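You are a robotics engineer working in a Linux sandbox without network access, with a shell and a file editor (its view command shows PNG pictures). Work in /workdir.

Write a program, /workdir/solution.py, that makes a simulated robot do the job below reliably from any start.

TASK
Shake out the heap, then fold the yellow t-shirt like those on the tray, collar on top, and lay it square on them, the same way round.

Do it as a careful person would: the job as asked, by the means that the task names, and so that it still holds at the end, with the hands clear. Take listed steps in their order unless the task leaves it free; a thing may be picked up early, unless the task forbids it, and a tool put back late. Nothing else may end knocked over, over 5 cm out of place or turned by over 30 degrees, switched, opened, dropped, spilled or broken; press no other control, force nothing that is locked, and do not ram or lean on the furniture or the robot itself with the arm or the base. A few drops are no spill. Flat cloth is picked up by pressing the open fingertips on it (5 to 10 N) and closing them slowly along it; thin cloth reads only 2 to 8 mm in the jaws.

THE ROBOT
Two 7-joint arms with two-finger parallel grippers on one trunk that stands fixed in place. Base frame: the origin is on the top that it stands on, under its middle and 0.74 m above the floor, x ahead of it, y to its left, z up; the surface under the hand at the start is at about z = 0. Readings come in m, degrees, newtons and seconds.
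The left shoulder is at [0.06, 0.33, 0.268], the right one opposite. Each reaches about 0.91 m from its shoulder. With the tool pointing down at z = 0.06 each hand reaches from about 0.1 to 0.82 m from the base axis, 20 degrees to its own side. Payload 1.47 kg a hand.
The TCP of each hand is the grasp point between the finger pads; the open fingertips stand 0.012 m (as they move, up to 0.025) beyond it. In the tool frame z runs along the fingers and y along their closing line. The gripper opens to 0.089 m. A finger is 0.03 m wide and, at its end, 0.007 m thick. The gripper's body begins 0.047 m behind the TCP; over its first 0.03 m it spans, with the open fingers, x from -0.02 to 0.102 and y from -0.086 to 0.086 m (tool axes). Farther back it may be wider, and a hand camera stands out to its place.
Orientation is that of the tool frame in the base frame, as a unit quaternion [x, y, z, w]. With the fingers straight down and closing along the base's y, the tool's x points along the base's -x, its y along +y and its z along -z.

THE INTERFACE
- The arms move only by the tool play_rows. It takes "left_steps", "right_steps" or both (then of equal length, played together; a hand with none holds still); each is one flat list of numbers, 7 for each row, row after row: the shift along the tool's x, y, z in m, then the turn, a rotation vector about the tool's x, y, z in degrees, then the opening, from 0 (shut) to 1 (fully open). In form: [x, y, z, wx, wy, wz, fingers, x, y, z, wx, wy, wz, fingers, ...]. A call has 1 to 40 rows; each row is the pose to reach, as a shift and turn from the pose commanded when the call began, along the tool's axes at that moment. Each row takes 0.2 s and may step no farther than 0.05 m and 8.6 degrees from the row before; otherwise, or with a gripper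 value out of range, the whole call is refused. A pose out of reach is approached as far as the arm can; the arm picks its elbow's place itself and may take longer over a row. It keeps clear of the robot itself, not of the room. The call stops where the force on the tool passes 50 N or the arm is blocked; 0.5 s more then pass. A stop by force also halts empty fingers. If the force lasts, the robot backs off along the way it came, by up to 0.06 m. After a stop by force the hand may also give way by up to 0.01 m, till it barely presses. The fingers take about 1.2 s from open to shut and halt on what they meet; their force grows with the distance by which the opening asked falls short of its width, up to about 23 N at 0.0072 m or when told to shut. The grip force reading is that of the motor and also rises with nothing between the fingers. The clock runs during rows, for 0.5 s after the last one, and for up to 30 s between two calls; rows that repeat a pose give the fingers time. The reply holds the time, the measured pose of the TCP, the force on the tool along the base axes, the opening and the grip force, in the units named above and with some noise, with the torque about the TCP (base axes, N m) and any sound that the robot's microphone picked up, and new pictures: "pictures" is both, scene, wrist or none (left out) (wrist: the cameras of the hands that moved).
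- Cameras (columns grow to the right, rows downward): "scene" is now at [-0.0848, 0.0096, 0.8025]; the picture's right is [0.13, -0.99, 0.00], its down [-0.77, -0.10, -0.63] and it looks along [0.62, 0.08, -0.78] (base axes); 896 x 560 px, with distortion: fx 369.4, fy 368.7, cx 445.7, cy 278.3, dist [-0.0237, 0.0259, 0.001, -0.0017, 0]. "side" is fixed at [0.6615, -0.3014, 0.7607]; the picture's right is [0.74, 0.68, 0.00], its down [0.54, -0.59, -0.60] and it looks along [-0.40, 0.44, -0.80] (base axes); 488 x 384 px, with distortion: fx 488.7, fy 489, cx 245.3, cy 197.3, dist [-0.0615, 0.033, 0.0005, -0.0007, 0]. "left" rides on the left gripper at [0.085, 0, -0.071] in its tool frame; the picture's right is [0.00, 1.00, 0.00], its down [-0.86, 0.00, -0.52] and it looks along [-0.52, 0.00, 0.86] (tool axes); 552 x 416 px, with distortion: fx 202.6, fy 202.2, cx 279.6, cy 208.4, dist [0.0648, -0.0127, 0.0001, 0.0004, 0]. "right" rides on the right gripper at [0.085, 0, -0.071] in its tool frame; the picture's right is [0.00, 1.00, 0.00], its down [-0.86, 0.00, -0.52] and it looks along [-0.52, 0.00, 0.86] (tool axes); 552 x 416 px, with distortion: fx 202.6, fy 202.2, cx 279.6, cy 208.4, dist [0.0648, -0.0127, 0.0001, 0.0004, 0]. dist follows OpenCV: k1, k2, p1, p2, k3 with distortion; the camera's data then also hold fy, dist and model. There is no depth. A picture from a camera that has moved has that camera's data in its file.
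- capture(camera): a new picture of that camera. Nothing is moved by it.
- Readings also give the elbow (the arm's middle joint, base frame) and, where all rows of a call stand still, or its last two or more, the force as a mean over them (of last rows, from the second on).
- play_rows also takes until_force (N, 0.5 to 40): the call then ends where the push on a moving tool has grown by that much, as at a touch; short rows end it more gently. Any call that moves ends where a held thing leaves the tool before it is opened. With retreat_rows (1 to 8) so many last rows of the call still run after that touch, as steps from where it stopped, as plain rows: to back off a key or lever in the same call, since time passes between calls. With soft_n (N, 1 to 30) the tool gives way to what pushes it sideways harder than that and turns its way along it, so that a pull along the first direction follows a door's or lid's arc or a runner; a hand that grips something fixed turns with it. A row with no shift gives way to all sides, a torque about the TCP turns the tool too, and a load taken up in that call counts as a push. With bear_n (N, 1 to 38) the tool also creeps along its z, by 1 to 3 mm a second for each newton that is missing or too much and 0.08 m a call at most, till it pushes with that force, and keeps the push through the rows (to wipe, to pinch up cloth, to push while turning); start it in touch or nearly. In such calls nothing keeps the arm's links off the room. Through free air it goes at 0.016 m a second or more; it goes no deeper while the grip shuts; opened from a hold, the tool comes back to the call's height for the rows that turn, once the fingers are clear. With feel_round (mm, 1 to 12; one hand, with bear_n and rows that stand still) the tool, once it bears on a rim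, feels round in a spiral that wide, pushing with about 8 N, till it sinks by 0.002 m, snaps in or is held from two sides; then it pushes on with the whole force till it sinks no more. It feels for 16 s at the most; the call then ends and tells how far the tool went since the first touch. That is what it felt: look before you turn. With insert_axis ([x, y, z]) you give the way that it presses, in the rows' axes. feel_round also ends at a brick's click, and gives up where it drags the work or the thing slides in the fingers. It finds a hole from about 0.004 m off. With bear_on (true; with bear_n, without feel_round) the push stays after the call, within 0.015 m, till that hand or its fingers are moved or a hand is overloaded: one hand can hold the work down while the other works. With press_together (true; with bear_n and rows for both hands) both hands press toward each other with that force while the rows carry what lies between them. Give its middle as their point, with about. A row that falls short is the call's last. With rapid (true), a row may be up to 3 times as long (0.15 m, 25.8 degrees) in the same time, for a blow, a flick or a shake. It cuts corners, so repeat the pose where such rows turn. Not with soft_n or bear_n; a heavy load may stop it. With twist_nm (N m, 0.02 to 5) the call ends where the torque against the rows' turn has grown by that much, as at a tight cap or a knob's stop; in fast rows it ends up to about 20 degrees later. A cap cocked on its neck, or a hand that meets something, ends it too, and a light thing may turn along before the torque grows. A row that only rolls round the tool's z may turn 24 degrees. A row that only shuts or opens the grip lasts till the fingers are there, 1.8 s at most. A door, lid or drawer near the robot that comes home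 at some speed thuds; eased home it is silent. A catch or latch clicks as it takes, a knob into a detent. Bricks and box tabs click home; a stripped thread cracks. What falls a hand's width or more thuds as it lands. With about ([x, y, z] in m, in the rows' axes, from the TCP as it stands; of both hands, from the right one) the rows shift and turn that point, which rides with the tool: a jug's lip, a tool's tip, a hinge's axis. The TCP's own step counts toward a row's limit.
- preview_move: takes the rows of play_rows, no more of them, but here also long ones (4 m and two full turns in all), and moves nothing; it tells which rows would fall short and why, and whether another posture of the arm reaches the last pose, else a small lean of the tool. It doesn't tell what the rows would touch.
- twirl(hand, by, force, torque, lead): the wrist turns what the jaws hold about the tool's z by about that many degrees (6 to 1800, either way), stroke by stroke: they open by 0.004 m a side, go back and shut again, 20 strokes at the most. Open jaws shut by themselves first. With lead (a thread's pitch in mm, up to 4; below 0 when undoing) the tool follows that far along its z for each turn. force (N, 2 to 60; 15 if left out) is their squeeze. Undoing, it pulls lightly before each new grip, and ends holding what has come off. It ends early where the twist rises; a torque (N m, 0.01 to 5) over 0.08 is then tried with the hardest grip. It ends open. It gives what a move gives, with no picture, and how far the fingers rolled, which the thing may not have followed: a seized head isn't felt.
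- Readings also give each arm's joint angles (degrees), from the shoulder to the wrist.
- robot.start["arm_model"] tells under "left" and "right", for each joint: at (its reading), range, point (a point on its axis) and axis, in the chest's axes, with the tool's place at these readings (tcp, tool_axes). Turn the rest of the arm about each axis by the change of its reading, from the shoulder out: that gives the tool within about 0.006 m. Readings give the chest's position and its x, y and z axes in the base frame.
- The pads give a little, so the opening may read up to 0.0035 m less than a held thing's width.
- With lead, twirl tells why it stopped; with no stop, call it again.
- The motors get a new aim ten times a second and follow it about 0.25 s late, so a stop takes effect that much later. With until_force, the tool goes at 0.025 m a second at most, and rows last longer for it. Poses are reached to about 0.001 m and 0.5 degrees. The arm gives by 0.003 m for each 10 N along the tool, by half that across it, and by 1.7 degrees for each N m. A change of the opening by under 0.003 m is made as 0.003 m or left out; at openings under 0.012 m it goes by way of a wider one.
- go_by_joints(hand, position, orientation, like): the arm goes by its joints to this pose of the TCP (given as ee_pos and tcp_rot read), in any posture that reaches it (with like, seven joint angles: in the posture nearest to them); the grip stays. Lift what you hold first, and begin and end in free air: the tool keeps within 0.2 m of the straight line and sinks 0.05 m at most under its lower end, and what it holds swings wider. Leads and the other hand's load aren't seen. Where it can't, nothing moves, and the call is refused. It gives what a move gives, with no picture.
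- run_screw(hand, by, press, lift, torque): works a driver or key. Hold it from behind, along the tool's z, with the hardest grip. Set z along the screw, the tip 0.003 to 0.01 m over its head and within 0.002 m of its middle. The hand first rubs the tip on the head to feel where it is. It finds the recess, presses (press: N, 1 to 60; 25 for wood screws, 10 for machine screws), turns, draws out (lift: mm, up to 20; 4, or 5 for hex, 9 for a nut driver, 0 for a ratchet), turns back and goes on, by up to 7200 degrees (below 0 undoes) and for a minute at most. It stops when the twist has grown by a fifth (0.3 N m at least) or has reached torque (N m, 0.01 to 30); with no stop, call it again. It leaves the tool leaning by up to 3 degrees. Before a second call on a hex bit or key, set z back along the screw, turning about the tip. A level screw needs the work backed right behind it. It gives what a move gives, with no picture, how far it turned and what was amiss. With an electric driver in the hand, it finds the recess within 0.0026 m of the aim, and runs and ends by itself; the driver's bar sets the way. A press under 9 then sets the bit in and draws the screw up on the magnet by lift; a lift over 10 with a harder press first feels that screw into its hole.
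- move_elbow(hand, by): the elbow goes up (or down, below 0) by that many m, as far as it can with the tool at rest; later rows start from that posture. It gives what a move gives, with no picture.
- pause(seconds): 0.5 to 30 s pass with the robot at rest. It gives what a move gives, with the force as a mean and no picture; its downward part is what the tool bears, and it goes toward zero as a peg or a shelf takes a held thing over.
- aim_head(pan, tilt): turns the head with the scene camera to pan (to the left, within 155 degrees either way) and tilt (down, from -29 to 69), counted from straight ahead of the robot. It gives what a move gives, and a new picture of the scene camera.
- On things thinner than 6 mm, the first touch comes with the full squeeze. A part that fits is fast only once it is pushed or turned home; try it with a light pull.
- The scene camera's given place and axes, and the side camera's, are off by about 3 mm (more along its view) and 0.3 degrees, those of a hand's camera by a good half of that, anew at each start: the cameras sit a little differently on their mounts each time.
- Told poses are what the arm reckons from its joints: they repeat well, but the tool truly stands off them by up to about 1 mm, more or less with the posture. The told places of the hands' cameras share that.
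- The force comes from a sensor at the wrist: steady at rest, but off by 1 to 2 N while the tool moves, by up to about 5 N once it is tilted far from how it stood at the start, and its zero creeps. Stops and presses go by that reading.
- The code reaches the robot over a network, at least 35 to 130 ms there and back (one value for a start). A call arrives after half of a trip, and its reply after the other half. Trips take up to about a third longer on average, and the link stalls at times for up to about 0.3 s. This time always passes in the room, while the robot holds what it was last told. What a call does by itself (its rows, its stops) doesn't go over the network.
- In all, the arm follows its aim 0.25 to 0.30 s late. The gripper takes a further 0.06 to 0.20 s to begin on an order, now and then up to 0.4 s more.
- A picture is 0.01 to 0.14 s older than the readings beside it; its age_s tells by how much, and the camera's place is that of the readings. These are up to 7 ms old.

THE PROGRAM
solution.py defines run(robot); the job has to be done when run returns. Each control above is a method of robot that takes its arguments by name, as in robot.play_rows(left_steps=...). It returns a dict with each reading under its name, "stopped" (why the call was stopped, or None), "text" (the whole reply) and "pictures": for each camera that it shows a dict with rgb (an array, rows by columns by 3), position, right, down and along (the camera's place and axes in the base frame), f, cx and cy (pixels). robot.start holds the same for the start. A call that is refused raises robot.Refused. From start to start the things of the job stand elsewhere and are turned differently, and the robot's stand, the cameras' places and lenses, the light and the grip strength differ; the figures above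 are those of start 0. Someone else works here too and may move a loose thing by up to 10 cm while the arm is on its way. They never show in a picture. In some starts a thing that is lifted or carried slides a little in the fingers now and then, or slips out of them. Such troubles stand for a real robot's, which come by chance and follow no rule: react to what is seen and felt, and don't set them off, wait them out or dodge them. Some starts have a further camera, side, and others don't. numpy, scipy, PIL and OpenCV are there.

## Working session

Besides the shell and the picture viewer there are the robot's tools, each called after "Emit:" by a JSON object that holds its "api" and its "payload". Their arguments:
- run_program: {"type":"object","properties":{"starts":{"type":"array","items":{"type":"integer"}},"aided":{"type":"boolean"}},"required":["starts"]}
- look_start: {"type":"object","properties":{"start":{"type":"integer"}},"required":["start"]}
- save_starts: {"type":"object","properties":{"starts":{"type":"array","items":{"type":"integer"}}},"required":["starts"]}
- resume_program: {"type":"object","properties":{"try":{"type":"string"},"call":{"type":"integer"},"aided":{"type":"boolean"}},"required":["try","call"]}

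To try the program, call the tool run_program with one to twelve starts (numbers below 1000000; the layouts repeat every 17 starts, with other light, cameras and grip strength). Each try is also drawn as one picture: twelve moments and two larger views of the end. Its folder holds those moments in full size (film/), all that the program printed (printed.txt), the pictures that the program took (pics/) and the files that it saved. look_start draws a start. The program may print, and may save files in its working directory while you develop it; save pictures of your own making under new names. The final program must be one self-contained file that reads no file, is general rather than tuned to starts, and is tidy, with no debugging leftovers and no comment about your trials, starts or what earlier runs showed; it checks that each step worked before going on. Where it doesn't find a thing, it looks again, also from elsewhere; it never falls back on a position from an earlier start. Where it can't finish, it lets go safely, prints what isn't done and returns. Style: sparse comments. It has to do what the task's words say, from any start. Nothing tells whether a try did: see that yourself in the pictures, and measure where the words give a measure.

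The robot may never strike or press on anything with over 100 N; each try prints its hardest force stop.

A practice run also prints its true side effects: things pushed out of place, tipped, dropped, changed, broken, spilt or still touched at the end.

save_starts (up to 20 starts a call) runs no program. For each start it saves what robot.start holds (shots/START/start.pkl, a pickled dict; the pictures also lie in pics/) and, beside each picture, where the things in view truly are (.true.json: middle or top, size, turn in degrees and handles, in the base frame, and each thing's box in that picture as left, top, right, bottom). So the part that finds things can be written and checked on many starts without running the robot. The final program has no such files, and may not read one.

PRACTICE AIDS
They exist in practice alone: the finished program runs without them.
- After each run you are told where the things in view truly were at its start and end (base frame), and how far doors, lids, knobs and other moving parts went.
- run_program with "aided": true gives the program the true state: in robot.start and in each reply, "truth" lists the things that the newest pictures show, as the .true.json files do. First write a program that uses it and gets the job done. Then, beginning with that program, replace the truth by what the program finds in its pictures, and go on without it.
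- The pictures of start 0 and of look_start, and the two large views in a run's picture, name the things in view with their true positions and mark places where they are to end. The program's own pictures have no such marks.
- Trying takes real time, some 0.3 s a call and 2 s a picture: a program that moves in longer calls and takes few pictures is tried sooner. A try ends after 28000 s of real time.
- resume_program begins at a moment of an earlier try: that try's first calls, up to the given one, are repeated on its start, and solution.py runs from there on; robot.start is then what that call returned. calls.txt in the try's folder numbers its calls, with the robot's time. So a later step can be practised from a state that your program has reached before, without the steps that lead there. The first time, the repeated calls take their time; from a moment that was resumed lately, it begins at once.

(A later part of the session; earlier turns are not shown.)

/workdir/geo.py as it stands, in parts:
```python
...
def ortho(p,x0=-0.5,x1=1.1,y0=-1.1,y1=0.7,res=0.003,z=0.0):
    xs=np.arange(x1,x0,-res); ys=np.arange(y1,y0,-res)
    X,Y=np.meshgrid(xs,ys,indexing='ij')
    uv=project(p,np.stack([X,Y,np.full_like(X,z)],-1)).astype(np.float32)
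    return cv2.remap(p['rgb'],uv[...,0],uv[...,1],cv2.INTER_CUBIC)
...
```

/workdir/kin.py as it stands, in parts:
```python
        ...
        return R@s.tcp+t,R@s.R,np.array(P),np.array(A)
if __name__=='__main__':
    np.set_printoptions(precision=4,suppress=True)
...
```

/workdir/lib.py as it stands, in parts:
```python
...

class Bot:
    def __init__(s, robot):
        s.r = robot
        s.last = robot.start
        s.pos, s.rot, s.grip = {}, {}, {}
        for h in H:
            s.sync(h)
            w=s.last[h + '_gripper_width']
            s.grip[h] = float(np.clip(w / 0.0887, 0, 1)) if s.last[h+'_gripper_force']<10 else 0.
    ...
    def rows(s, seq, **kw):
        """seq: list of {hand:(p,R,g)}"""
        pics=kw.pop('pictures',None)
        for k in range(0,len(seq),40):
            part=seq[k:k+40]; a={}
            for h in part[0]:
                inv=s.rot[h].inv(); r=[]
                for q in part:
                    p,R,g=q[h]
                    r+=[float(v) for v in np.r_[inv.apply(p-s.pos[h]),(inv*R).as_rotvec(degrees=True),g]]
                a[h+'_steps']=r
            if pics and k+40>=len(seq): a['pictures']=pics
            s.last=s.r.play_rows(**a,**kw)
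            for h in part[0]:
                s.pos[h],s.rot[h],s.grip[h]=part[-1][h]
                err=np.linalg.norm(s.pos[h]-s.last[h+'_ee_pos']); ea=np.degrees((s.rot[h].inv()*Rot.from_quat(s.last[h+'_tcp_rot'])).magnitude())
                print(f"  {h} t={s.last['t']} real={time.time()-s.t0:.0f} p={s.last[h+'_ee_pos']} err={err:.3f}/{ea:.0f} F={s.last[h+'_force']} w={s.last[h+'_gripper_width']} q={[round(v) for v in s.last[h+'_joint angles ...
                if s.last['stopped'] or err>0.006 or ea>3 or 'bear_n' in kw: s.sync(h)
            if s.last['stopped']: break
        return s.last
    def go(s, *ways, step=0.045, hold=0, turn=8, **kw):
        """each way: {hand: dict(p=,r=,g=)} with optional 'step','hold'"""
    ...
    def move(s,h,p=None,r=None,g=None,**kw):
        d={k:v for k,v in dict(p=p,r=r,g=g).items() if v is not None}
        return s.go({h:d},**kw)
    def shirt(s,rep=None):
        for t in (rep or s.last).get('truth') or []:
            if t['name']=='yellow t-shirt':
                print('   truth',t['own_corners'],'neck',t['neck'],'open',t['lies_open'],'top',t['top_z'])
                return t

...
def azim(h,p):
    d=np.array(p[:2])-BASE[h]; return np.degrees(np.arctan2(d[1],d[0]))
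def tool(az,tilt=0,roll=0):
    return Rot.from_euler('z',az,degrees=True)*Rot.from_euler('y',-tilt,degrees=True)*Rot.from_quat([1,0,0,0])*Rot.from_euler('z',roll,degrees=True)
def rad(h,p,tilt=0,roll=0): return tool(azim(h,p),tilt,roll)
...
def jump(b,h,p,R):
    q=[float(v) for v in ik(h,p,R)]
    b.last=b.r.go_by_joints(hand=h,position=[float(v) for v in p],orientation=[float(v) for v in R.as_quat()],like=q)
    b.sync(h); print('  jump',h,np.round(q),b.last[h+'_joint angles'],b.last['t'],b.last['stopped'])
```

Emit:
{"api": "run_program", "payload": {"starts": [0,10,1,16], "aided": true}}

```text
start 0: the program ran to its end; ended at 50 s after 18 calls; force stops 0; side effects: none; picture: runs/003_start0/film.png
truly, at the start (base frame, m): yellow t-shirt middle [0.56, 0.013, 0.038], its own corners (two of the hem, then the upper outer ends) [[0.63, 0.061, 0.002], [0.575, -0.01, 0.002], [0.48, 0.076, 0.001], [0.653, -0.003, 0.001]], the middle of its top edge [0.454, -0.002, 0.001], 17% lying open
truly, at the end (base frame, m): yellow t-shirt middle [0.3, -0.194, 0.022], its own corners (two of the hem, then the upper outer ends) [[0.187, -0.167, 0.002], [0.286, -0.152, 0.026], [0.28, -0.232, 0.001], [0.285, -0.17, 0.001]], the middle of its top edge [0.294, -0.075, 0.002], 25% lying open; tea towel middle [0.695, -0.011, 0.635], its own corners [[0.85, -0.156, 0.483], [0.561, 0.144, 0.475], [0.543, 0.128, 0.481], [0.822, -0.162, 0.47]], 6% lying open; folded yellow t-shirt middle [0.488, -0.517, 0.039], turned -42.0 degrees
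0 F=[0.1, 0.1, 0.2] w=0.0887 q=[79, -45, -17, 135, -13, 88, 15] stopped in row 1 (left hand): the arm was blocked (forearm on something outside); the commanded pose is now the measured one
   truth [[0.416, -0.061, 0.209], [0.42, -0.02, 0.332], [0.438, -0.096, 0.283], [0.42, -0.019, 0.159]] neck [0.469, -0.016, 0.266] open 0.09 top 0.5
  left t=31.4 real=175 p=[0.4229, -0.0224, 0.1773] err=0.000/0 F=[0.0, 0.2, 0.1] w=0.0887 q=[77, 12, -35, 114, 7, 57, -13] 
  left t=34.2 real=198 p=[0.4229, -0.0225, 0.1774] err=0.001/0 F=[-0.1, 0.2, 0.1] w=0.0 q=[77, 12, -35, 114, 7, 57, -13] 
   truth [[0.415, -0.147, 0.224], [0.444, -0.088, 0.335], [0.398, -0.144, 0.299], [0.468, -0.125, 0.164]] neck [0.496, -0.143, 0.284] open 0.07 top 0.488
  left t=36.5 real=215 p=[0.4588, -0.0189, 0.4001] err=0.000/0 F=[0.2, -0.1, 0.0] w=0.0 q=[77, -25, -34, 132, -11, 19, -5] 
  right t=36.5 real=215 p=[0.2612, -0.1723, 0.4507] err=0.001/1 F=[0.1, -0.2, -0.5] w=0.0101 q=[35, -63, 1, 135, 2, 78, -2] 
  right t=38.5 real=228 p=[0.2612, -0.1718, 0.4497] err=0.001/0 F=[-0.1, -0.1, 0.2] w=0.0887 q=[35, -63, 1, 135, 2, 78, -2] 
  left t=43.0 real=232 p=[0.3801, -0.0807, 0.7994] err=0.001/0 F=[0.0, -0.3, 0.3] w=0.0 q=[74, -17, -17, 88, -15, 24, 10] 
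  right t=43.0 real=232 p=[0.2218, -0.2028, 0.4006] err=0.001/0 F=[0.2, -0.1, 0.0] w=0.0887 q=[35, -49, 2, 127, 1, 103, -2] 
   truth [[0.187, -0.167, 0.002], [0.286, -0.152, 0.026], [0.28, -0.232, 0.001], [0.285, -0.17, 0.001]] neck [0.294, -0.075, 0.002] open 0.25 top 0.066
lowest 2 [ 0.28  -0.232  0.001]
  left t=44.8 real=235 p=[0.3806, -0.0814, 0.9122] err=0.047/0 F=[0.0, -0.2, 0.2] w=0.0 q=[63, 14, -24, 24, 14, 58, -3] 
   truth [[0.187, -0.167, 0.002], [0.286, -0.152, 0.026], [0.28, -0.232, 0.001], [0.285, -0.17, 0.001]] neck [0.294, -0.075, 0.002] open 0.25 top 0.066
  right t=46.5 real=238 p=[0.201, -0.2368, 0.248] err=0.192/39 F=[0.1, -0.2, 0.1] w=0.0887 q=[40, -116, 3, 177, -4, 88, 7] 
   truth [[0.187, -0.167, 0.002], [0.286, -0.152, 0.026], [0.28, -0.232, 0.001], [0.285, -0.17, 0.001]] neck [0.294, -0.075, 0.002] open 0.25 top 0.066
  right t=47.7 real=240 p=[0.2053, -0.2355, 0.2403] err=0.235/1 F=[-0.2, -0.3, 0.1] w=0.0887 q=[50, -116, -1, 178, -13, 88, 16] 
  right t=49.8 real=242 p=[0.2053, -0.2355, 0.2402] err=0.000/0 F=[-0.1, -0.2, 0.2] w=0.0 q=[50, -116, -1, 178, -13, 88, 16] 
   truth [[0.187, -0.167, 0.002], [0.286, -0.152, 0.026], [0.28, -0.232, 0.001], [0.285, -0.17, 0.001]] neck [0.294, -0.075, 0.002] open 0.25 top 0.066

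start 10: the program ran to its end; ended at 47 s after 18 calls; force stops 0; side effects: none; picture: runs/003_start10/film.png
truly, at the start (base frame, m): yellow t-shirt middle [0.397, 0.15, 0.038], its own corners (two of the hem, then the upper outer ends) [[0.449, 0.218, 0.002], [0.419, 0.133, 0.002], [0.302, 0.185, 0.001], [0.491, 0.163, 0.001]], the middle of its top edge [0.301, 0.103, 0.001], 17% lying open; tea towel middle [0.625, 0.06, 0.635], its own corners [[0.779, -0.086, 0.483], [0.49, 0.215, 0.475], [0.472, 0.199, 0.481], [0.751, -0.091, 0.47]], 6% lying open
truly, at the end (base frame, m): yellow t-shirt middle [0.28, -0.174, 0.032], its own corners (two of the hem, then the upper outer ends) [[0.174, -0.253, 0.002], [0.27, -0.161, 0.018], [0.291, -0.194, 0.001], [0.271, -0.156, 0.001]], the middle of its top edge [0.417, -0.157, 0.002], 19% lying open; folded yellow t-shirt middle [0.332, -0.402, 0.039], turned -54.0 degrees; folded yellow t-shirt middle [0.342, -0.399, 0.018], turned -57.0 degrees; cream parts tray middle [0.335, -0.397, 0.006], turned -56.0 degrees; tea towel middle [0.625, 0.06, 0.635], its own corners [[0.779, -0.086, 0.483], [0.49, 0.215, 0.475], [0.472, 0.199, 0.481], [0.751, -0.091, 0.47]], 6% lying open
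[90, -50, -24, 136, -19, 89, 22] stopped in row 2 (left hand): the arm was blocked (forearm on something outside); the commanded pose is now the measured one
   truth [[0.417, -0.037, 0.229], [0.413, -0.02, 0.328], [0.414, -0.119, 0.27], [0.368, -0.008, 0.16]] neck [0.489, -0.099, 0.238] open 0.11 top 0.478
  left t=31.1 real=169 p=[0.3715, -0.0112, 0.1787] err=0.001/0 F=[-0.1, 0.3, -0.2] w=0.0888 q=[103, 1, -55, 126, 1, 52, -5] 
  left t=33.1 real=181 p=[0.3713, -0.0113, 0.1785] err=0.000/0 F=[0.1, 0.2, 0.1] w=0.0 q=[103, 1, -55, 126, 1, 52, -5] 
   truth [[0.452, -0.033, 0.235], [0.433, -0.022, 0.331], [0.425, -0.122, 0.27], [0.439, -0.068, 0.174]] neck [0.494, -0.1, 0.241] open 0.09 top 0.478
  left t=35.1 real=199 p=[0.4583, -0.018, 0.4007] err=0.001/0 F=[-1.6, -0.5, -0.3] w=0.0 q=[90, -30, -46, 131, -28, 22, 8] 
  right t=35.1 real=199 p=[0.2619, -0.1728, 0.4493] err=0.001/0 F=[0.6, -0.7, -1.0] w=0.0077 q=[-72, 74, 164, 131, -43, 101, 47] 
  right t=36.9 real=211 p=[0.2618, -0.1728, 0.4495] err=0.001/0 F=[0.7, -0.1, -0.3] w=0.0888 q=[-72, 73, 164, 131, -43, 101, 47] 
  left t=40.4 real=219 p=[0.3801, -0.0793, 0.8002] err=0.001/0 F=[-1.7, -0.9, -1.0] w=0.0 q=[90, -19, -28, 87, -28, 26, 17] 
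  right t=40.4 real=219 p=[0.2219, -0.2035, 0.3996] err=0.001/0 F=[0.0, 0.2, 0.2] w=0.0888 q=[-72, 65, 154, 124, -26, 115, 47] 
   truth [[0.174, -0.253, 0.002], [0.27, -0.161, 0.018], [0.291, -0.194, 0.001], [0.271, -0.156, 0.001]] neck [0.417, -0.157, 0.002] open 0.19 top 0.098
lowest 2 [ 0.291 -0.194  0.001]
  left t=41.9 real=222 p=[0.3797, -0.0791, 0.9129] err=0.046/0 F=[-1.8, -0.4, -1.1] w=0.0 q=[72, 15, -43, 24, 26, 59, -6] 
   truth [[0.174, -0.253, 0.002], [0.27, -0.161, 0.018], [0.291, -0.194, 0.001], [0.271, -0.156, 0.001]] neck [0.417, -0.157, 0.002] open 0.19 top 0.098
  right t=44.4 real=225 p=[0.2091, -0.2257, 0.2401] err=0.181/37 F=[0.5, -0.2, -0.1] w=0.0888 q=[-126, 118, 175, 180, -16, 87, 17] 
   truth [[0.174, -0.253, 0.002], [0.27, -0.161, 0.018], [0.291, -0.194, 0.001], [0.271, -0.156, 0.001]] neck [0.417, -0.157, 0.002] open 0.19 top 0.098
  right t=45.2 real=227 p=[0.2136, -0.2235, 0.2329] err=0.231/0 F=[0.6, -0.2, -0.2] w=0.0888 q=[-129, 118, 175, 181, -15, 85, 15] 
  right t=47.2 real=231 p=[0.2136, -0.2234, 0.2324] err=0.001/0 F=[0.3, -0.2, -0.1] w=0.0 q=[-129, 118, 175, 181, -15, 85, 15] 
   truth [[0.174, -0.253, 0.002], [0.27, -0.161, 0.018], [0.291, -0.194, 0.001], [0.271, -0.156, 0.001]] neck [0.417, -0.157, 0.002] open 0.19 top 0.098

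start 1: the program ran to its end; ended at 47 s after 18 calls; force stops 0; side effects: none; picture: runs/003_start1/film.png
truly, at the start (base frame, m): yellow t-shirt middle [0.571, -0.273, 0.038], its own corners (two of the hem, then the upper outer ends) [[0.651, -0.302, 0.002], [0.561, -0.299, 0.002], [0.576, -0.172, 0.001], [0.611, -0.359, 0.001]], the middle of its top edge [0.497, -0.195, 0.001], 17% lying open; folded yellow t-shirt middle [0.137, -0.548, 0.039], turned -87.0 degrees; folded yellow t-shirt middle [0.147, -0.541, 0.018], turned -89.0 degrees
truly, at the end (base frame, m): yellow t-shirt middle [0.268, -0.16, 0.027], its own corners (two of the hem, then the upper outer ends) [[0.179, -0.174, 0.002], [0.262, -0.141, 0.014], [0.236, -0.263, 0.002], [0.228, -0.138, 0.001]], the middle of its top edge [0.286, -0.099, 0.003], 21% lying open; folded yellow t-shirt middle [0.137, -0.548, 0.039], turned -87.0 degrees; folded yellow t-shirt middle [0.147, -0.541, 0.018], turned -89.0 degrees; cream parts tray middle [0.142, -0.545, 0.006], turned -88.0 degrees
0.371, 0.014, 0.161]] neck [0.418, 0.031, 0.271] open 0.09 top 0.499
  left t=29.4 real=147 p=[0.2685, 0.103, 0.2561] err=0.042/22 F=[-0.2, 0.1, 0.6] w=0.0888 q=[60, -80, -22, 181, -41, 33, 24] 
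   truth [[0.358, -0.004, 0.22], [0.398, -0.008, 0.339], [0.4, -0.061, 0.28], [0.366, 0.018, 0.16]] neck [0.416, 0.03, 0.27] open 0.09 top 0.499
  left t=31.0 real=161 p=[0.3692, 0.0147, 0.178] err=0.000/0 F=[-0.2, 0.5, 0.5] w=0.0888 q=[10, -12, 26, 165, -29, -24, 23] 
  left t=33.0 real=175 p=[0.3689, 0.0145, 0.1785] err=0.000/0 F=[-0.3, 0.4, 0.6] w=0.0 q=[10, -12, 26, 165, -29, -24, 22] 
   truth [[0.372, -0.032, 0.222], [0.404, -0.019, 0.342], [0.401, -0.07, 0.283], [0.393, -0.024, 0.165]] neck [0.433, 0.02, 0.273] open 0.08 top 0.499
  left t=35.1 real=189 p=[0.4105, 0.0195, 0.4001] err=0.001/0 F=[-0.1, 0.3, 0.4] w=0.0 q=[90, -46, -43, 139, -44, 31, 18] 
  right t=35.1 real=189 p=[0.2334, -0.1567, 0.4491] err=0.001/0 F=[-0.4, -0.8, -0.5] w=0.0097 q=[41, -65, 1, 136, 3, 79, -3] 
  right t=36.9 real=201 p=[0.2333, -0.1565, 0.4493] err=0.001/0 F=[-0.3, -0.9, 0.2] w=0.0888 q=[41, -65, 1, 136, 3, 79, -3] 
  left t=40.5 real=208 p=[0.3407, -0.0511, 0.8002] err=0.001/0 F=[-0.4, 0.5, 0.1] w=0.0 q=[95, -29, -25, 92, -39, 32, 24] 
  right t=40.5 real=208 p=[0.1982, -0.1919, 0.4] err=0.001/0 F=[0.0, -0.1, 0.2] w=0.0888 q=[40, -51, 2, 128, 2, 103, -3] 
   truth [[0.179, -0.174, 0.002], [0.262, -0.141, 0.014], [0.236, -0.263, 0.002], [0.228, -0.138, 0.001]] neck [0.286, -0.099, 0.003] open 0.21 top 0.082
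lowest 3 [ 0.228 -0.138  0.001]
  left t=42.5 real=212 p=[0.3407, -0.0519, 0.931] err=0.028/0 F=[-0.6, 0.6, 0.5] w=0.0 q=[82, 12, -56, 24, 31, 64, -6] 
   truth [[0.179, -0.174, 0.002], [0.262, -0.141, 0.014], [0.236, -0.263, 0.002], [0.228, -0.138, 0.001]] neck [0.286, -0.099, 0.003] open 0.21 top 0.082
  right t=44.1 real=216 p=[0.1785, -0.206, 0.247] err=0.187/39 F=[-0.4, -1.0, 0.3] w=0.0888 q=[39, -116, 1, 178, 5, 87, -6] 
   truth [[0.179, -0.174, 0.002], [0.262, -0.141, 0.014], [0.236, -0.263, 0.002], [0.228, -0.138, 0.001]] neck [0.286, -0.099, 0.003] open 0.21 top 0.082
  right t=44.9 real=218 p=[0.1813, -0.2011, 0.2394] err=0.235/0 F=[-0.3, -1.0, 0.2] w=0.0888 q=[43, -116, 0, 179, 3, 86, -4] 
  right t=47.1 real=221 p=[0.1821, -0.2011, 0.2389] err=0.001/0 F=[-0.5, -0.9, 0.0] w=0.0 q=[42, -116, 0, 179, 3, 86, -4] 
   truth [[0.179, -0.174, 0.002], [0.262, -0.141, 0.014], [0.236, -0.263, 0.002], [0.228, -0.138, 0.001]] neck [0.286, -0.099, 0.003] open 0.21 top 0.082

start 16: the program ran to its end; ended at 47 s after 18 calls; force stops 0; side effects: none; picture: runs/003_start16/film.png
truly, at the start (base frame, m): yellow t-shirt middle [0.338, -0.163, 0.038], its own corners (two of the hem, then the upper outer ends) [[0.421, -0.175, 0.002], [0.329, -0.189, 0.002], [0.338, -0.061, 0.001], [0.383, -0.246, 0.001]], the middle of its top edge [0.26, -0.089, 0.001], 17% lying open; tea towel middle [0.484, -0.399, 0.635], its own corners [[0.49, -0.611, 0.483], [0.499, -0.195, 0.475], [0.474, -0.193, 0.481], [0.467, -0.595, 0.47]], 6% lying open
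truly, at the end (base frame, m): yellow t-shirt middle [0.277, -0.162, 0.029], its own corners (two of the hem, then the upper outer ends) [[0.183, -0.198, 0.001], [0.271, -0.151, 0.012], [0.245, -0.243, 0.002], [0.251, -0.144, 0.001]], the middle of its top edge [0.299, -0.112, 0.008], 19% lying open; folded yellow t-shirt middle [-0.062, -0.548, 0.039], turned -77.0 degrees
 neck [0.402, 0.047, 0.269] open 0.09 top 0.509
  left t=29.1 real=159 p=[0.2746, 0.1053, 0.2552] err=0.043/23 F=[0.1, -0.2, -0.3] w=0.0889 q=[58, -78, -21, 181, -39, 32, 22] 
   truth [[0.356, -0.01, 0.211], [0.407, 0.001, 0.339], [0.393, -0.064, 0.284], [0.381, 0.022, 0.16]] neck [0.401, 0.047, 0.269] open 0.09 top 0.509
  left t=30.6 real=170 p=[0.3855, 0.0192, 0.1783] err=0.001/0 F=[-0.2, -0.1, -0.1] w=0.0889 q=[12, -10, 22, 164, -27, -24, 19] 
  left t=32.6 real=186 p=[0.3854, 0.0197, 0.1787] err=0.001/0 F=[-0.3, -0.3, -0.5] w=0.0 q=[12, -10, 22, 164, -27, -24, 19] 
   truth [[0.376, -0.03, 0.212], [0.414, -0.011, 0.342], [0.397, -0.068, 0.285], [0.404, -0.017, 0.165]] neck [0.418, 0.027, 0.272] open 0.08 top 0.508
  left t=34.9 real=200 p=[0.4103, 0.0221, 0.4009] err=0.002/0 F=[-0.1, 0.1, -0.4] w=0.0 q=[90, -47, -43, 139, -44, 31, 18] 
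  right t=34.9 real=200 p=[0.235, -0.1565, 0.4509] err=0.001/0 F=[0.6, -0.6, -1.4] w=0.0099 q=[40, -64, 1, 135, 4, 79, -4] 
  right t=36.6 real=212 p=[0.235, -0.1563, 0.4508] err=0.001/0 F=[0.3, -0.4, -0.5] w=0.0889 q=[40, -64, 2, 135, 4, 79, -4] 
  left t=40.2 real=219 p=[0.3385, -0.0491, 0.8006] err=0.002/0 F=[-0.4, -0.1, -0.8] w=0.0 q=[95, -29, -25, 93, -40, 32, 25] 
  right t=40.2 real=219 p=[0.1992, -0.1914, 0.4011] err=0.001/0 F=[0.3, -0.5, -0.1] w=0.0889 q=[39, -51, 2, 128, 2, 104, -4] 
   truth [[0.183, -0.198, 0.001], [0.271, -0.151, 0.012], [0.245, -0.243, 0.002], [0.251, -0.144, 0.001]] neck [0.299, -0.112, 0.008] open 0.19 top 0.087
lowest 0 [ 0.183 -0.198  0.001]
  left t=42.1 real=222 p=[0.3378, -0.0493, 0.934] err=0.025/0 F=[-0.3, -0.1, -0.3] w=0.0 q=[87, 9, -53, 28, 22, 61, -5] 
   truth [[0.183, -0.198, 0.001], [0.271, -0.151, 0.012], [0.245, -0.243, 0.002], [0.251, -0.144, 0.001]] neck [0.299, -0.112, 0.008] open 0.19 top 0.087
  right t=43.7 real=225 p=[0.1607, -0.2288, 0.261] err=0.213/41 F=[0.2, -0.6, -0.6] w=0.0889 q=[30, -116, 1, 172, 9, 96, -13] 
   truth [[0.183, -0.198, 0.001], [0.271, -0.151, 0.012], [0.245, -0.243, 0.002], [0.251, -0.144, 0.001]] neck [0.299, -0.112, 0.008] open 0.19 top 0.087
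  right t=44.5 real=226 p=[0.1618, -0.2279, 0.2582] err=0.242/0 F=[0.3, -0.5, -0.8] w=0.0889 q=[31, -116, 1, 173, 8, 95, -12] 
  right t=46.5 real=230 p=[0.1618, -0.2279, 0.2581] err=0.000/0 F=[0.1, -0.6, -0.6] w=0.0 q=[31, -116, 1, 173, 8, 95, -12] 
   truth [[0.183, -0.198, 0.001], [0.271, -0.151, 0.012], [0.245, -0.243, 0.002], [0.251, -0.144, 0.001]] neck [0.299, -0.112, 0.008] open 0.19 top 0.087
```

```bash
cd /workdir; ls -la --time-style=full-iso runs/*/printed.txt runs/*/solution.py
```

```text
-rw-r--r-- 1 agent agent 5016 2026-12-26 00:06:17.628169715 +0000 runs/002_start0/printed.txt
-rw-r--r-- 1 agent agent 2515 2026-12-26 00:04:50.569972405 +0000 runs/002_start0/solution.py
-rw-r--r-- 1 agent agent 4014 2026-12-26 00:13:27.072045354 +0000 runs/003_start0/printed.txt
-rw-r--r-- 1 agent agent 1891 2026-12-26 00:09:24.540336965 +0000 runs/003_start0/solution.py
-rw-r--r-- 1 agent agent 3885 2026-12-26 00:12:57.048044257 +0000 runs/003_start1/printed.txt
-rw-r--r-- 1 agent agent 1891 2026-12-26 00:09:15.480036158 +0000 runs/003_start1/solution.py
-rw-r--r-- 1 agent agent 4063 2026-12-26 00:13:10.852044761 +0000 runs/003_start10/printed.txt
-rw-r--r-- 1 agent agent 1891 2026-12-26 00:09:19.480901746 +0000 runs/003_start10/solution.py
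-rw-r--r-- 1 agent agent 3908 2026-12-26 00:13:11.372044780 +0000 runs/003_start16/printed.txt
-rw-r--r-- 1 agent agent 1891 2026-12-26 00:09:20.933377590 +0000 runs/003_start16/solution.py
```

```bash
cd /workdir; cut -c1-230 runs/003_start0/printed.txt | head -16; ls runs/003_start1/pics/*.png | tr '\n' ' '; cat > mont.py <<'E'
import sys,cv2,numpy as np,glob,os
def mont(files,out='pics/t.png',cols=3,w=600):
    ims=[]
    for f in files:
        im=cv2.imread(f) if isinstance(f,str) else f
        h=int(w*0.7); s=min(w/im.shape[1],h/im.shape[0]); r=cv2.resize(im,None,fx=s,fy=s,interpolation=cv2.INTER_AREA if s<1 else cv2.INTER_CUBIC)
        c=np.zeros((h,w,3),np.uint8); c[:r.shape[0],:r.shape[1]]=r[:h,:w]
        if isinstance(f,str): cv2.putText(c,f.replace('runs/','').replace('pics/','').replace('.png',''),(4,16),0,0.5,(0,0,255),1,cv2.LINE_AA)
        ims.append(c)
    while len(ims)%cols: ims.append(np.zeros_like(ims[0]))
    cv2.imwrite(out,np.vstack([np.hstack(ims[i:i+cols]) for i in range(0,len(ims),cols)]))
if __name__=='__main__':
    mont(sys.argv[3:],cols=int(sys.argv[1]),w=int(sys.argv[2]))
E
python3 mont.py 3 520 $(ls runs/003_start1/pics/*.png | grep -v 000_ | head -9)
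```

```text
   truth [[0.63, 0.061, 0.002], [0.575, -0.01, 0.002], [0.48, 0.076, 0.001], [0.653, -0.003, 0.001]] neck [0.454, -0.002, 0.001] open 0.17 top 0.135
  jump left [ 53. -42.   0. 136.   0.  87.  -0.] [50.7, -42.5, 1.4, 135.9, 0.9, 86.5, -1.1] 3.6 None
  jump right [ 37. -35.   0. 131.   0.  84.   0.] [36.1, -35.2, 0.4, 131.6, 0.4, 83.5, -0.6] 7.2 None
  right t=10.8 real=15 p=[0.5397, 0.0116, 0.0838] err=0.002/0 F=[0.0, 0.1, -0.1] w=0.0887 q=[32, 32, 4, 97, -3, 51, 83] 
  right t=13.9 real=36 p=[0.54, 0.0115, 0.0841] err=0.002/0 F=[0.1, 0.0, 0.2] w=0.0112 q=[32, 32, 4, 97, -3, 51, 83] 
  right t=19.1 real=82 p=[0.3794, -0.0787, 0.6501] err=0.001/0 F=[0.5, -0.2, -0.4] w=0.0104 q=[35, -48, 2, 131, 4, 17, -2] 
   truth [[0.424, -0.019, 0.449], [0.434, -0.024, 0.546], [0.455, -0.095, 0.499], [0.438, -0.001, 0.387]] neck [0.483, -0.018, 0.482] open 0.11 top 0.707
  right t=21.9 real=104 p=[0.3799, -0.0784, 0.6497] err=0.002/0 F=[0.1, -0.2, -0.5] w=0.0104 q=[36, -48, 2, 131, 4, 17, -2] 
   truth [[0.416, -0.061, 0.416], [0.421, -0.019, 0.539], [0.439, -0.096, 0.491], [0.421, -0.017, 0.367]] neck [0.47, -0.016, 0.474] open 0.09 top 0.707
lowest 3 [ 0.421 -0.017  0.367]
  right t=25.5 real=130 p=[0.3796, -0.0794, 0.4428] err=0.001/0 F=[0.0, -0.1, -0.5] w=0.0104 q=[39, -50, 1, 167, 4, -16, -3] 
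   truth [[0.417, -0.062, 0.209], [0.42, -0.02, 0.333], [0.438, -0.095, 0.283], [0.42, -0.019, 0.16]] neck [0.469, -0.016, 0.267] open 0.09 top 0.5
  left t=28.5 real=149 p=[0.2233, 0.1225, 0.3292] err=0.170/70 F=[0.1, 0.1, 0.2] w=0.0887 q=[79, -45, -17, 135, -13, 88, 15] stopped in row 1 (left hand): the arm was blocked (forearm on something outside); the commanded pose is n
   truth [[0.416, -0.061, 0.209], [0.42, -0.02, 0.332], [0.438, -0.096, 0.283], [0.42, -0.019, 0.159]] neck [0.469, -0.016, 0.266] open 0.09 top 0.5
  left t=31.4 real=175 p=[0.4229, -0.0224, 0.1773] err=0.000/0 F=[0.0, 0.2, 0.1] w=0.0887 q=[77, 12, -35, 114, 7, 57, -13] 
  left t=34.2 real=198 p=[0.4229, -0.0225, 0.1774] err=0.001/0 F=[-0.1, 0.2, 0.1] w=0.0 q=[77, 12, -35, 114, 7, 57, -13] 
runs/003_start1/pics/000_left.png runs/003_start1/pics/000_right.png runs/003_start1/pics/000_scene.png runs/003_start1/pics/000_side.png runs/003_start1/pics/007_scene.png runs/003_start1/pics/009_scene.png runs/003_start1/pics/010_scene.png runs/003_start1/pics/011_left.png runs/003_start1/pics/011_scene.png runs/003_start1/pics/012_left.png runs/003_start1/pics/013_left.png runs/003_start1/pics/013_scene.png runs/003_start1/pics/016_scene.png runs/003_start1/pics/017_scene.png runs/003_start1/pics/018_right.png runs/003_start1/pics/018_scene.png runs/003_start1/pics/019_right.png runs/003_start1/pics/020_right.png runs/003_start1/pics/020_scene.png 
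```

View /workdir/pics/t.png

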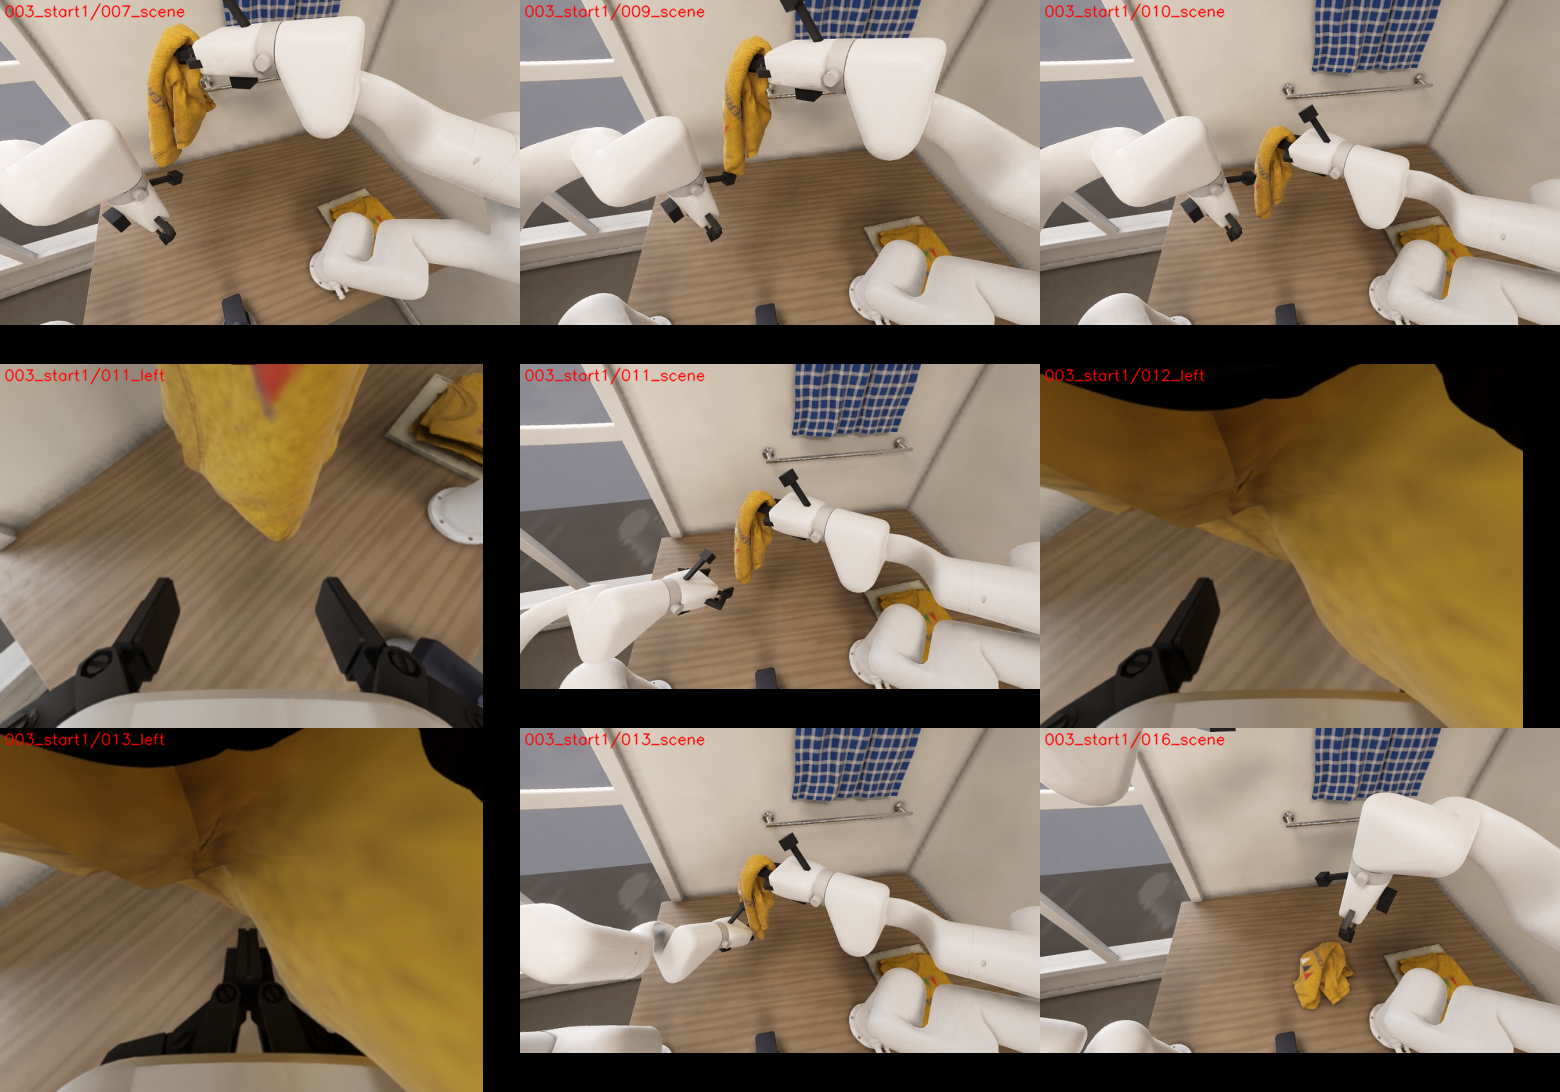

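```bash
cd /workdir; python3 - <<'E'
s=open('lib.py').read()
s=s.replace("class Bot:","""LOG=[]
def log(*a):
    with open('log.txt','a') as f: print(*a,file=f)
def startno(): return int(os.getcwd().split('start')[-1].split('_')[0])
class Bot:""")
s=s.replace('print(f"  {h} t','log(f"  {h} t').replace("print('   truth'","log('   truth'").replace("print('  jump'","log('  jump'")
s+='''
RES=0.002; X1,Y1,X0,Y0=0.9,0.5,-0.1,-0.6
def yellow(rgb):
    f=cv2.GaussianBlur(rgb.astype(np.float32),(0,0),0.8); r,g,bl=f[...,0],f[...,1],f[...,2]
    return ((g-bl)>0.5*(g+8))&(r>g*0.95)&(g>0.45*r)
def px2xy(rc): 
    rc=np.asarray(rc,float); return np.stack([X1-rc[...,0]*RES,Y1-rc[...,1]*RES],-1)
def look(b,name,near,z=0.005):
    p=b.r.capture(camera='scene'); b.shirt(p); p=p['pictures']['scene']
    o=ortho(p,X0,X1,Y0,Y1,RES,z); m=yellow(o).astype(np.uint8)
    m=cv2.morphologyEx(m,cv2.MORPH_OPEN,np.ones((3,3)))
    n,l,st,c=cv2.connectedComponentsWithStats(m)
    ks=[k for k in range(1,n) if st[k,4]>1500]
    k=min(ks,key=lambda k:np.linalg.norm(px2xy(c[k][::-1])-near))
    cv2.imwrite(name+'.png',o[:,:,::-1])
    return px2xy(np.argwhere(l==k))
'''
open('lib.py','w').write(s)
E
cat > solution.py <<'E'
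import sys; sys.path.insert(0,'/workdir')
from lib import *
PARK={'left':[0.25,0.28,0.35],'right':[0.3,-0.36,0.35]}
def park(h): return dict(p=PARK[h],r=rad(h,PARK[h]),g=1)
def near_roll(h,p,close_dir):
    a=(close_dir-90-azim(h,p)+90)%180-90
    return tool(azim(h,p)+a)
def pinch(b,h,p,cd,w=0.6,n=7):
    R=near_roll(h,p,cd)
    b.go({h:dict(p=[p[0],p[1],0.15],r=R,g=w)},{h:dict(p=[p[0],p[1],0.035])},pictures='wrist')
    b.move(h,[p[0],p[1],0.01],until_force=5)
    b.go({h:dict(g=0),'n':4,'ramp':True},bear_n=n,pictures='wrist')
def run(robot):
    b=Bot(robot); t=b.shirt(); k=startno()//17
    c=np.array(t['centre'])
    for h in H: jump(b,h,PARK[h],rad(h,PARK[h]))
    if k==0:
        for g in (1,0.75,0.5,0.35,0.2,0):
            p=[0.35,0.1]
            b.go({'left':dict(p=[*p,0.04],r=rad('left',p),g=g)},hold=3)
            b.move('left',[*p,0.0],until_force=3)
            b.last=robot.pause(seconds=0.5); log('cal',g,b.last['left_ee_pos'],b.last['left_mean force'],b.last['left_gripper_width'])
        b.go({'left':dict(p=[*p,0.1])},{'left':park('left')})
    robot.aim_head(pan=0,tilt=60)
    h='right'
    if k%2==0:
        R=near_roll(h,c,45)
        b.go({h:dict(p=[c[0]-0.02,c[1],0.18],r=R)},{h:dict(p=[c[0]-0.02,c[1],0.085])})
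        b.move(h,g=0)
    else:
        q=[[0.495,-0.205],[0.56,-0.17],[0.53,-0.28]][(k//2)%3]
        pinch(b,h,q,135,w=0.8)
    for it in range(3):
        s=1 if h=='right' else -1
        W=np.array([0.4,0.17*s]); E=np.array([0.4,-0.3*s])
        U=np.array([0.36,0.0])
        zt=0.55 if it==0 else 0.72
        tl=0 if it==0 else 55
        b.go({h:dict(p=b.pos[h]+[0,0,0.2])},{h:dict(p=[*U,zt-0.05],r=rad(h,U,tl))})
        w=[]
        for i in range(3):
            w+=[{h:dict(p=[*U,zt-0.17]),'step':0.14},{h:dict(p=[*U,zt-0.05]),'step':0.14}]
        b.go(*w,rapid=True,hold=2,pictures='scene'); b.shirt()
        L=0.38 if it==0 else 0.6
        b.go({h:dict(p=[*W,L+0.02],r=rad(h,W,0 if it==0 else 55))},{h:dict(p=[*(W*0.6+E*0.4),L*0.45],r=rad(h,W*0.6+E*0.4,0 if it==0 else 20))},{h:dict(p=[*E,0.05],r=rad(h,E))})
        b.move(h,g=1)
        b.go({h:dict(p=[*E,0.2])},{h:park(h)})
        P=look(b,f'o{it}',np.array([0.4,0]))
        if it==2: break
        d=np.array([0,s]); tip=P[P@d>(P@d).max()-0.012].mean(0); log('tip',tip)
        h='left' if h=='right' else 'right'
        pinch(b,h,tip-0.02*d,[0,90][(k//6)%2],w=0.7)
E
```

```text
(no output)
```

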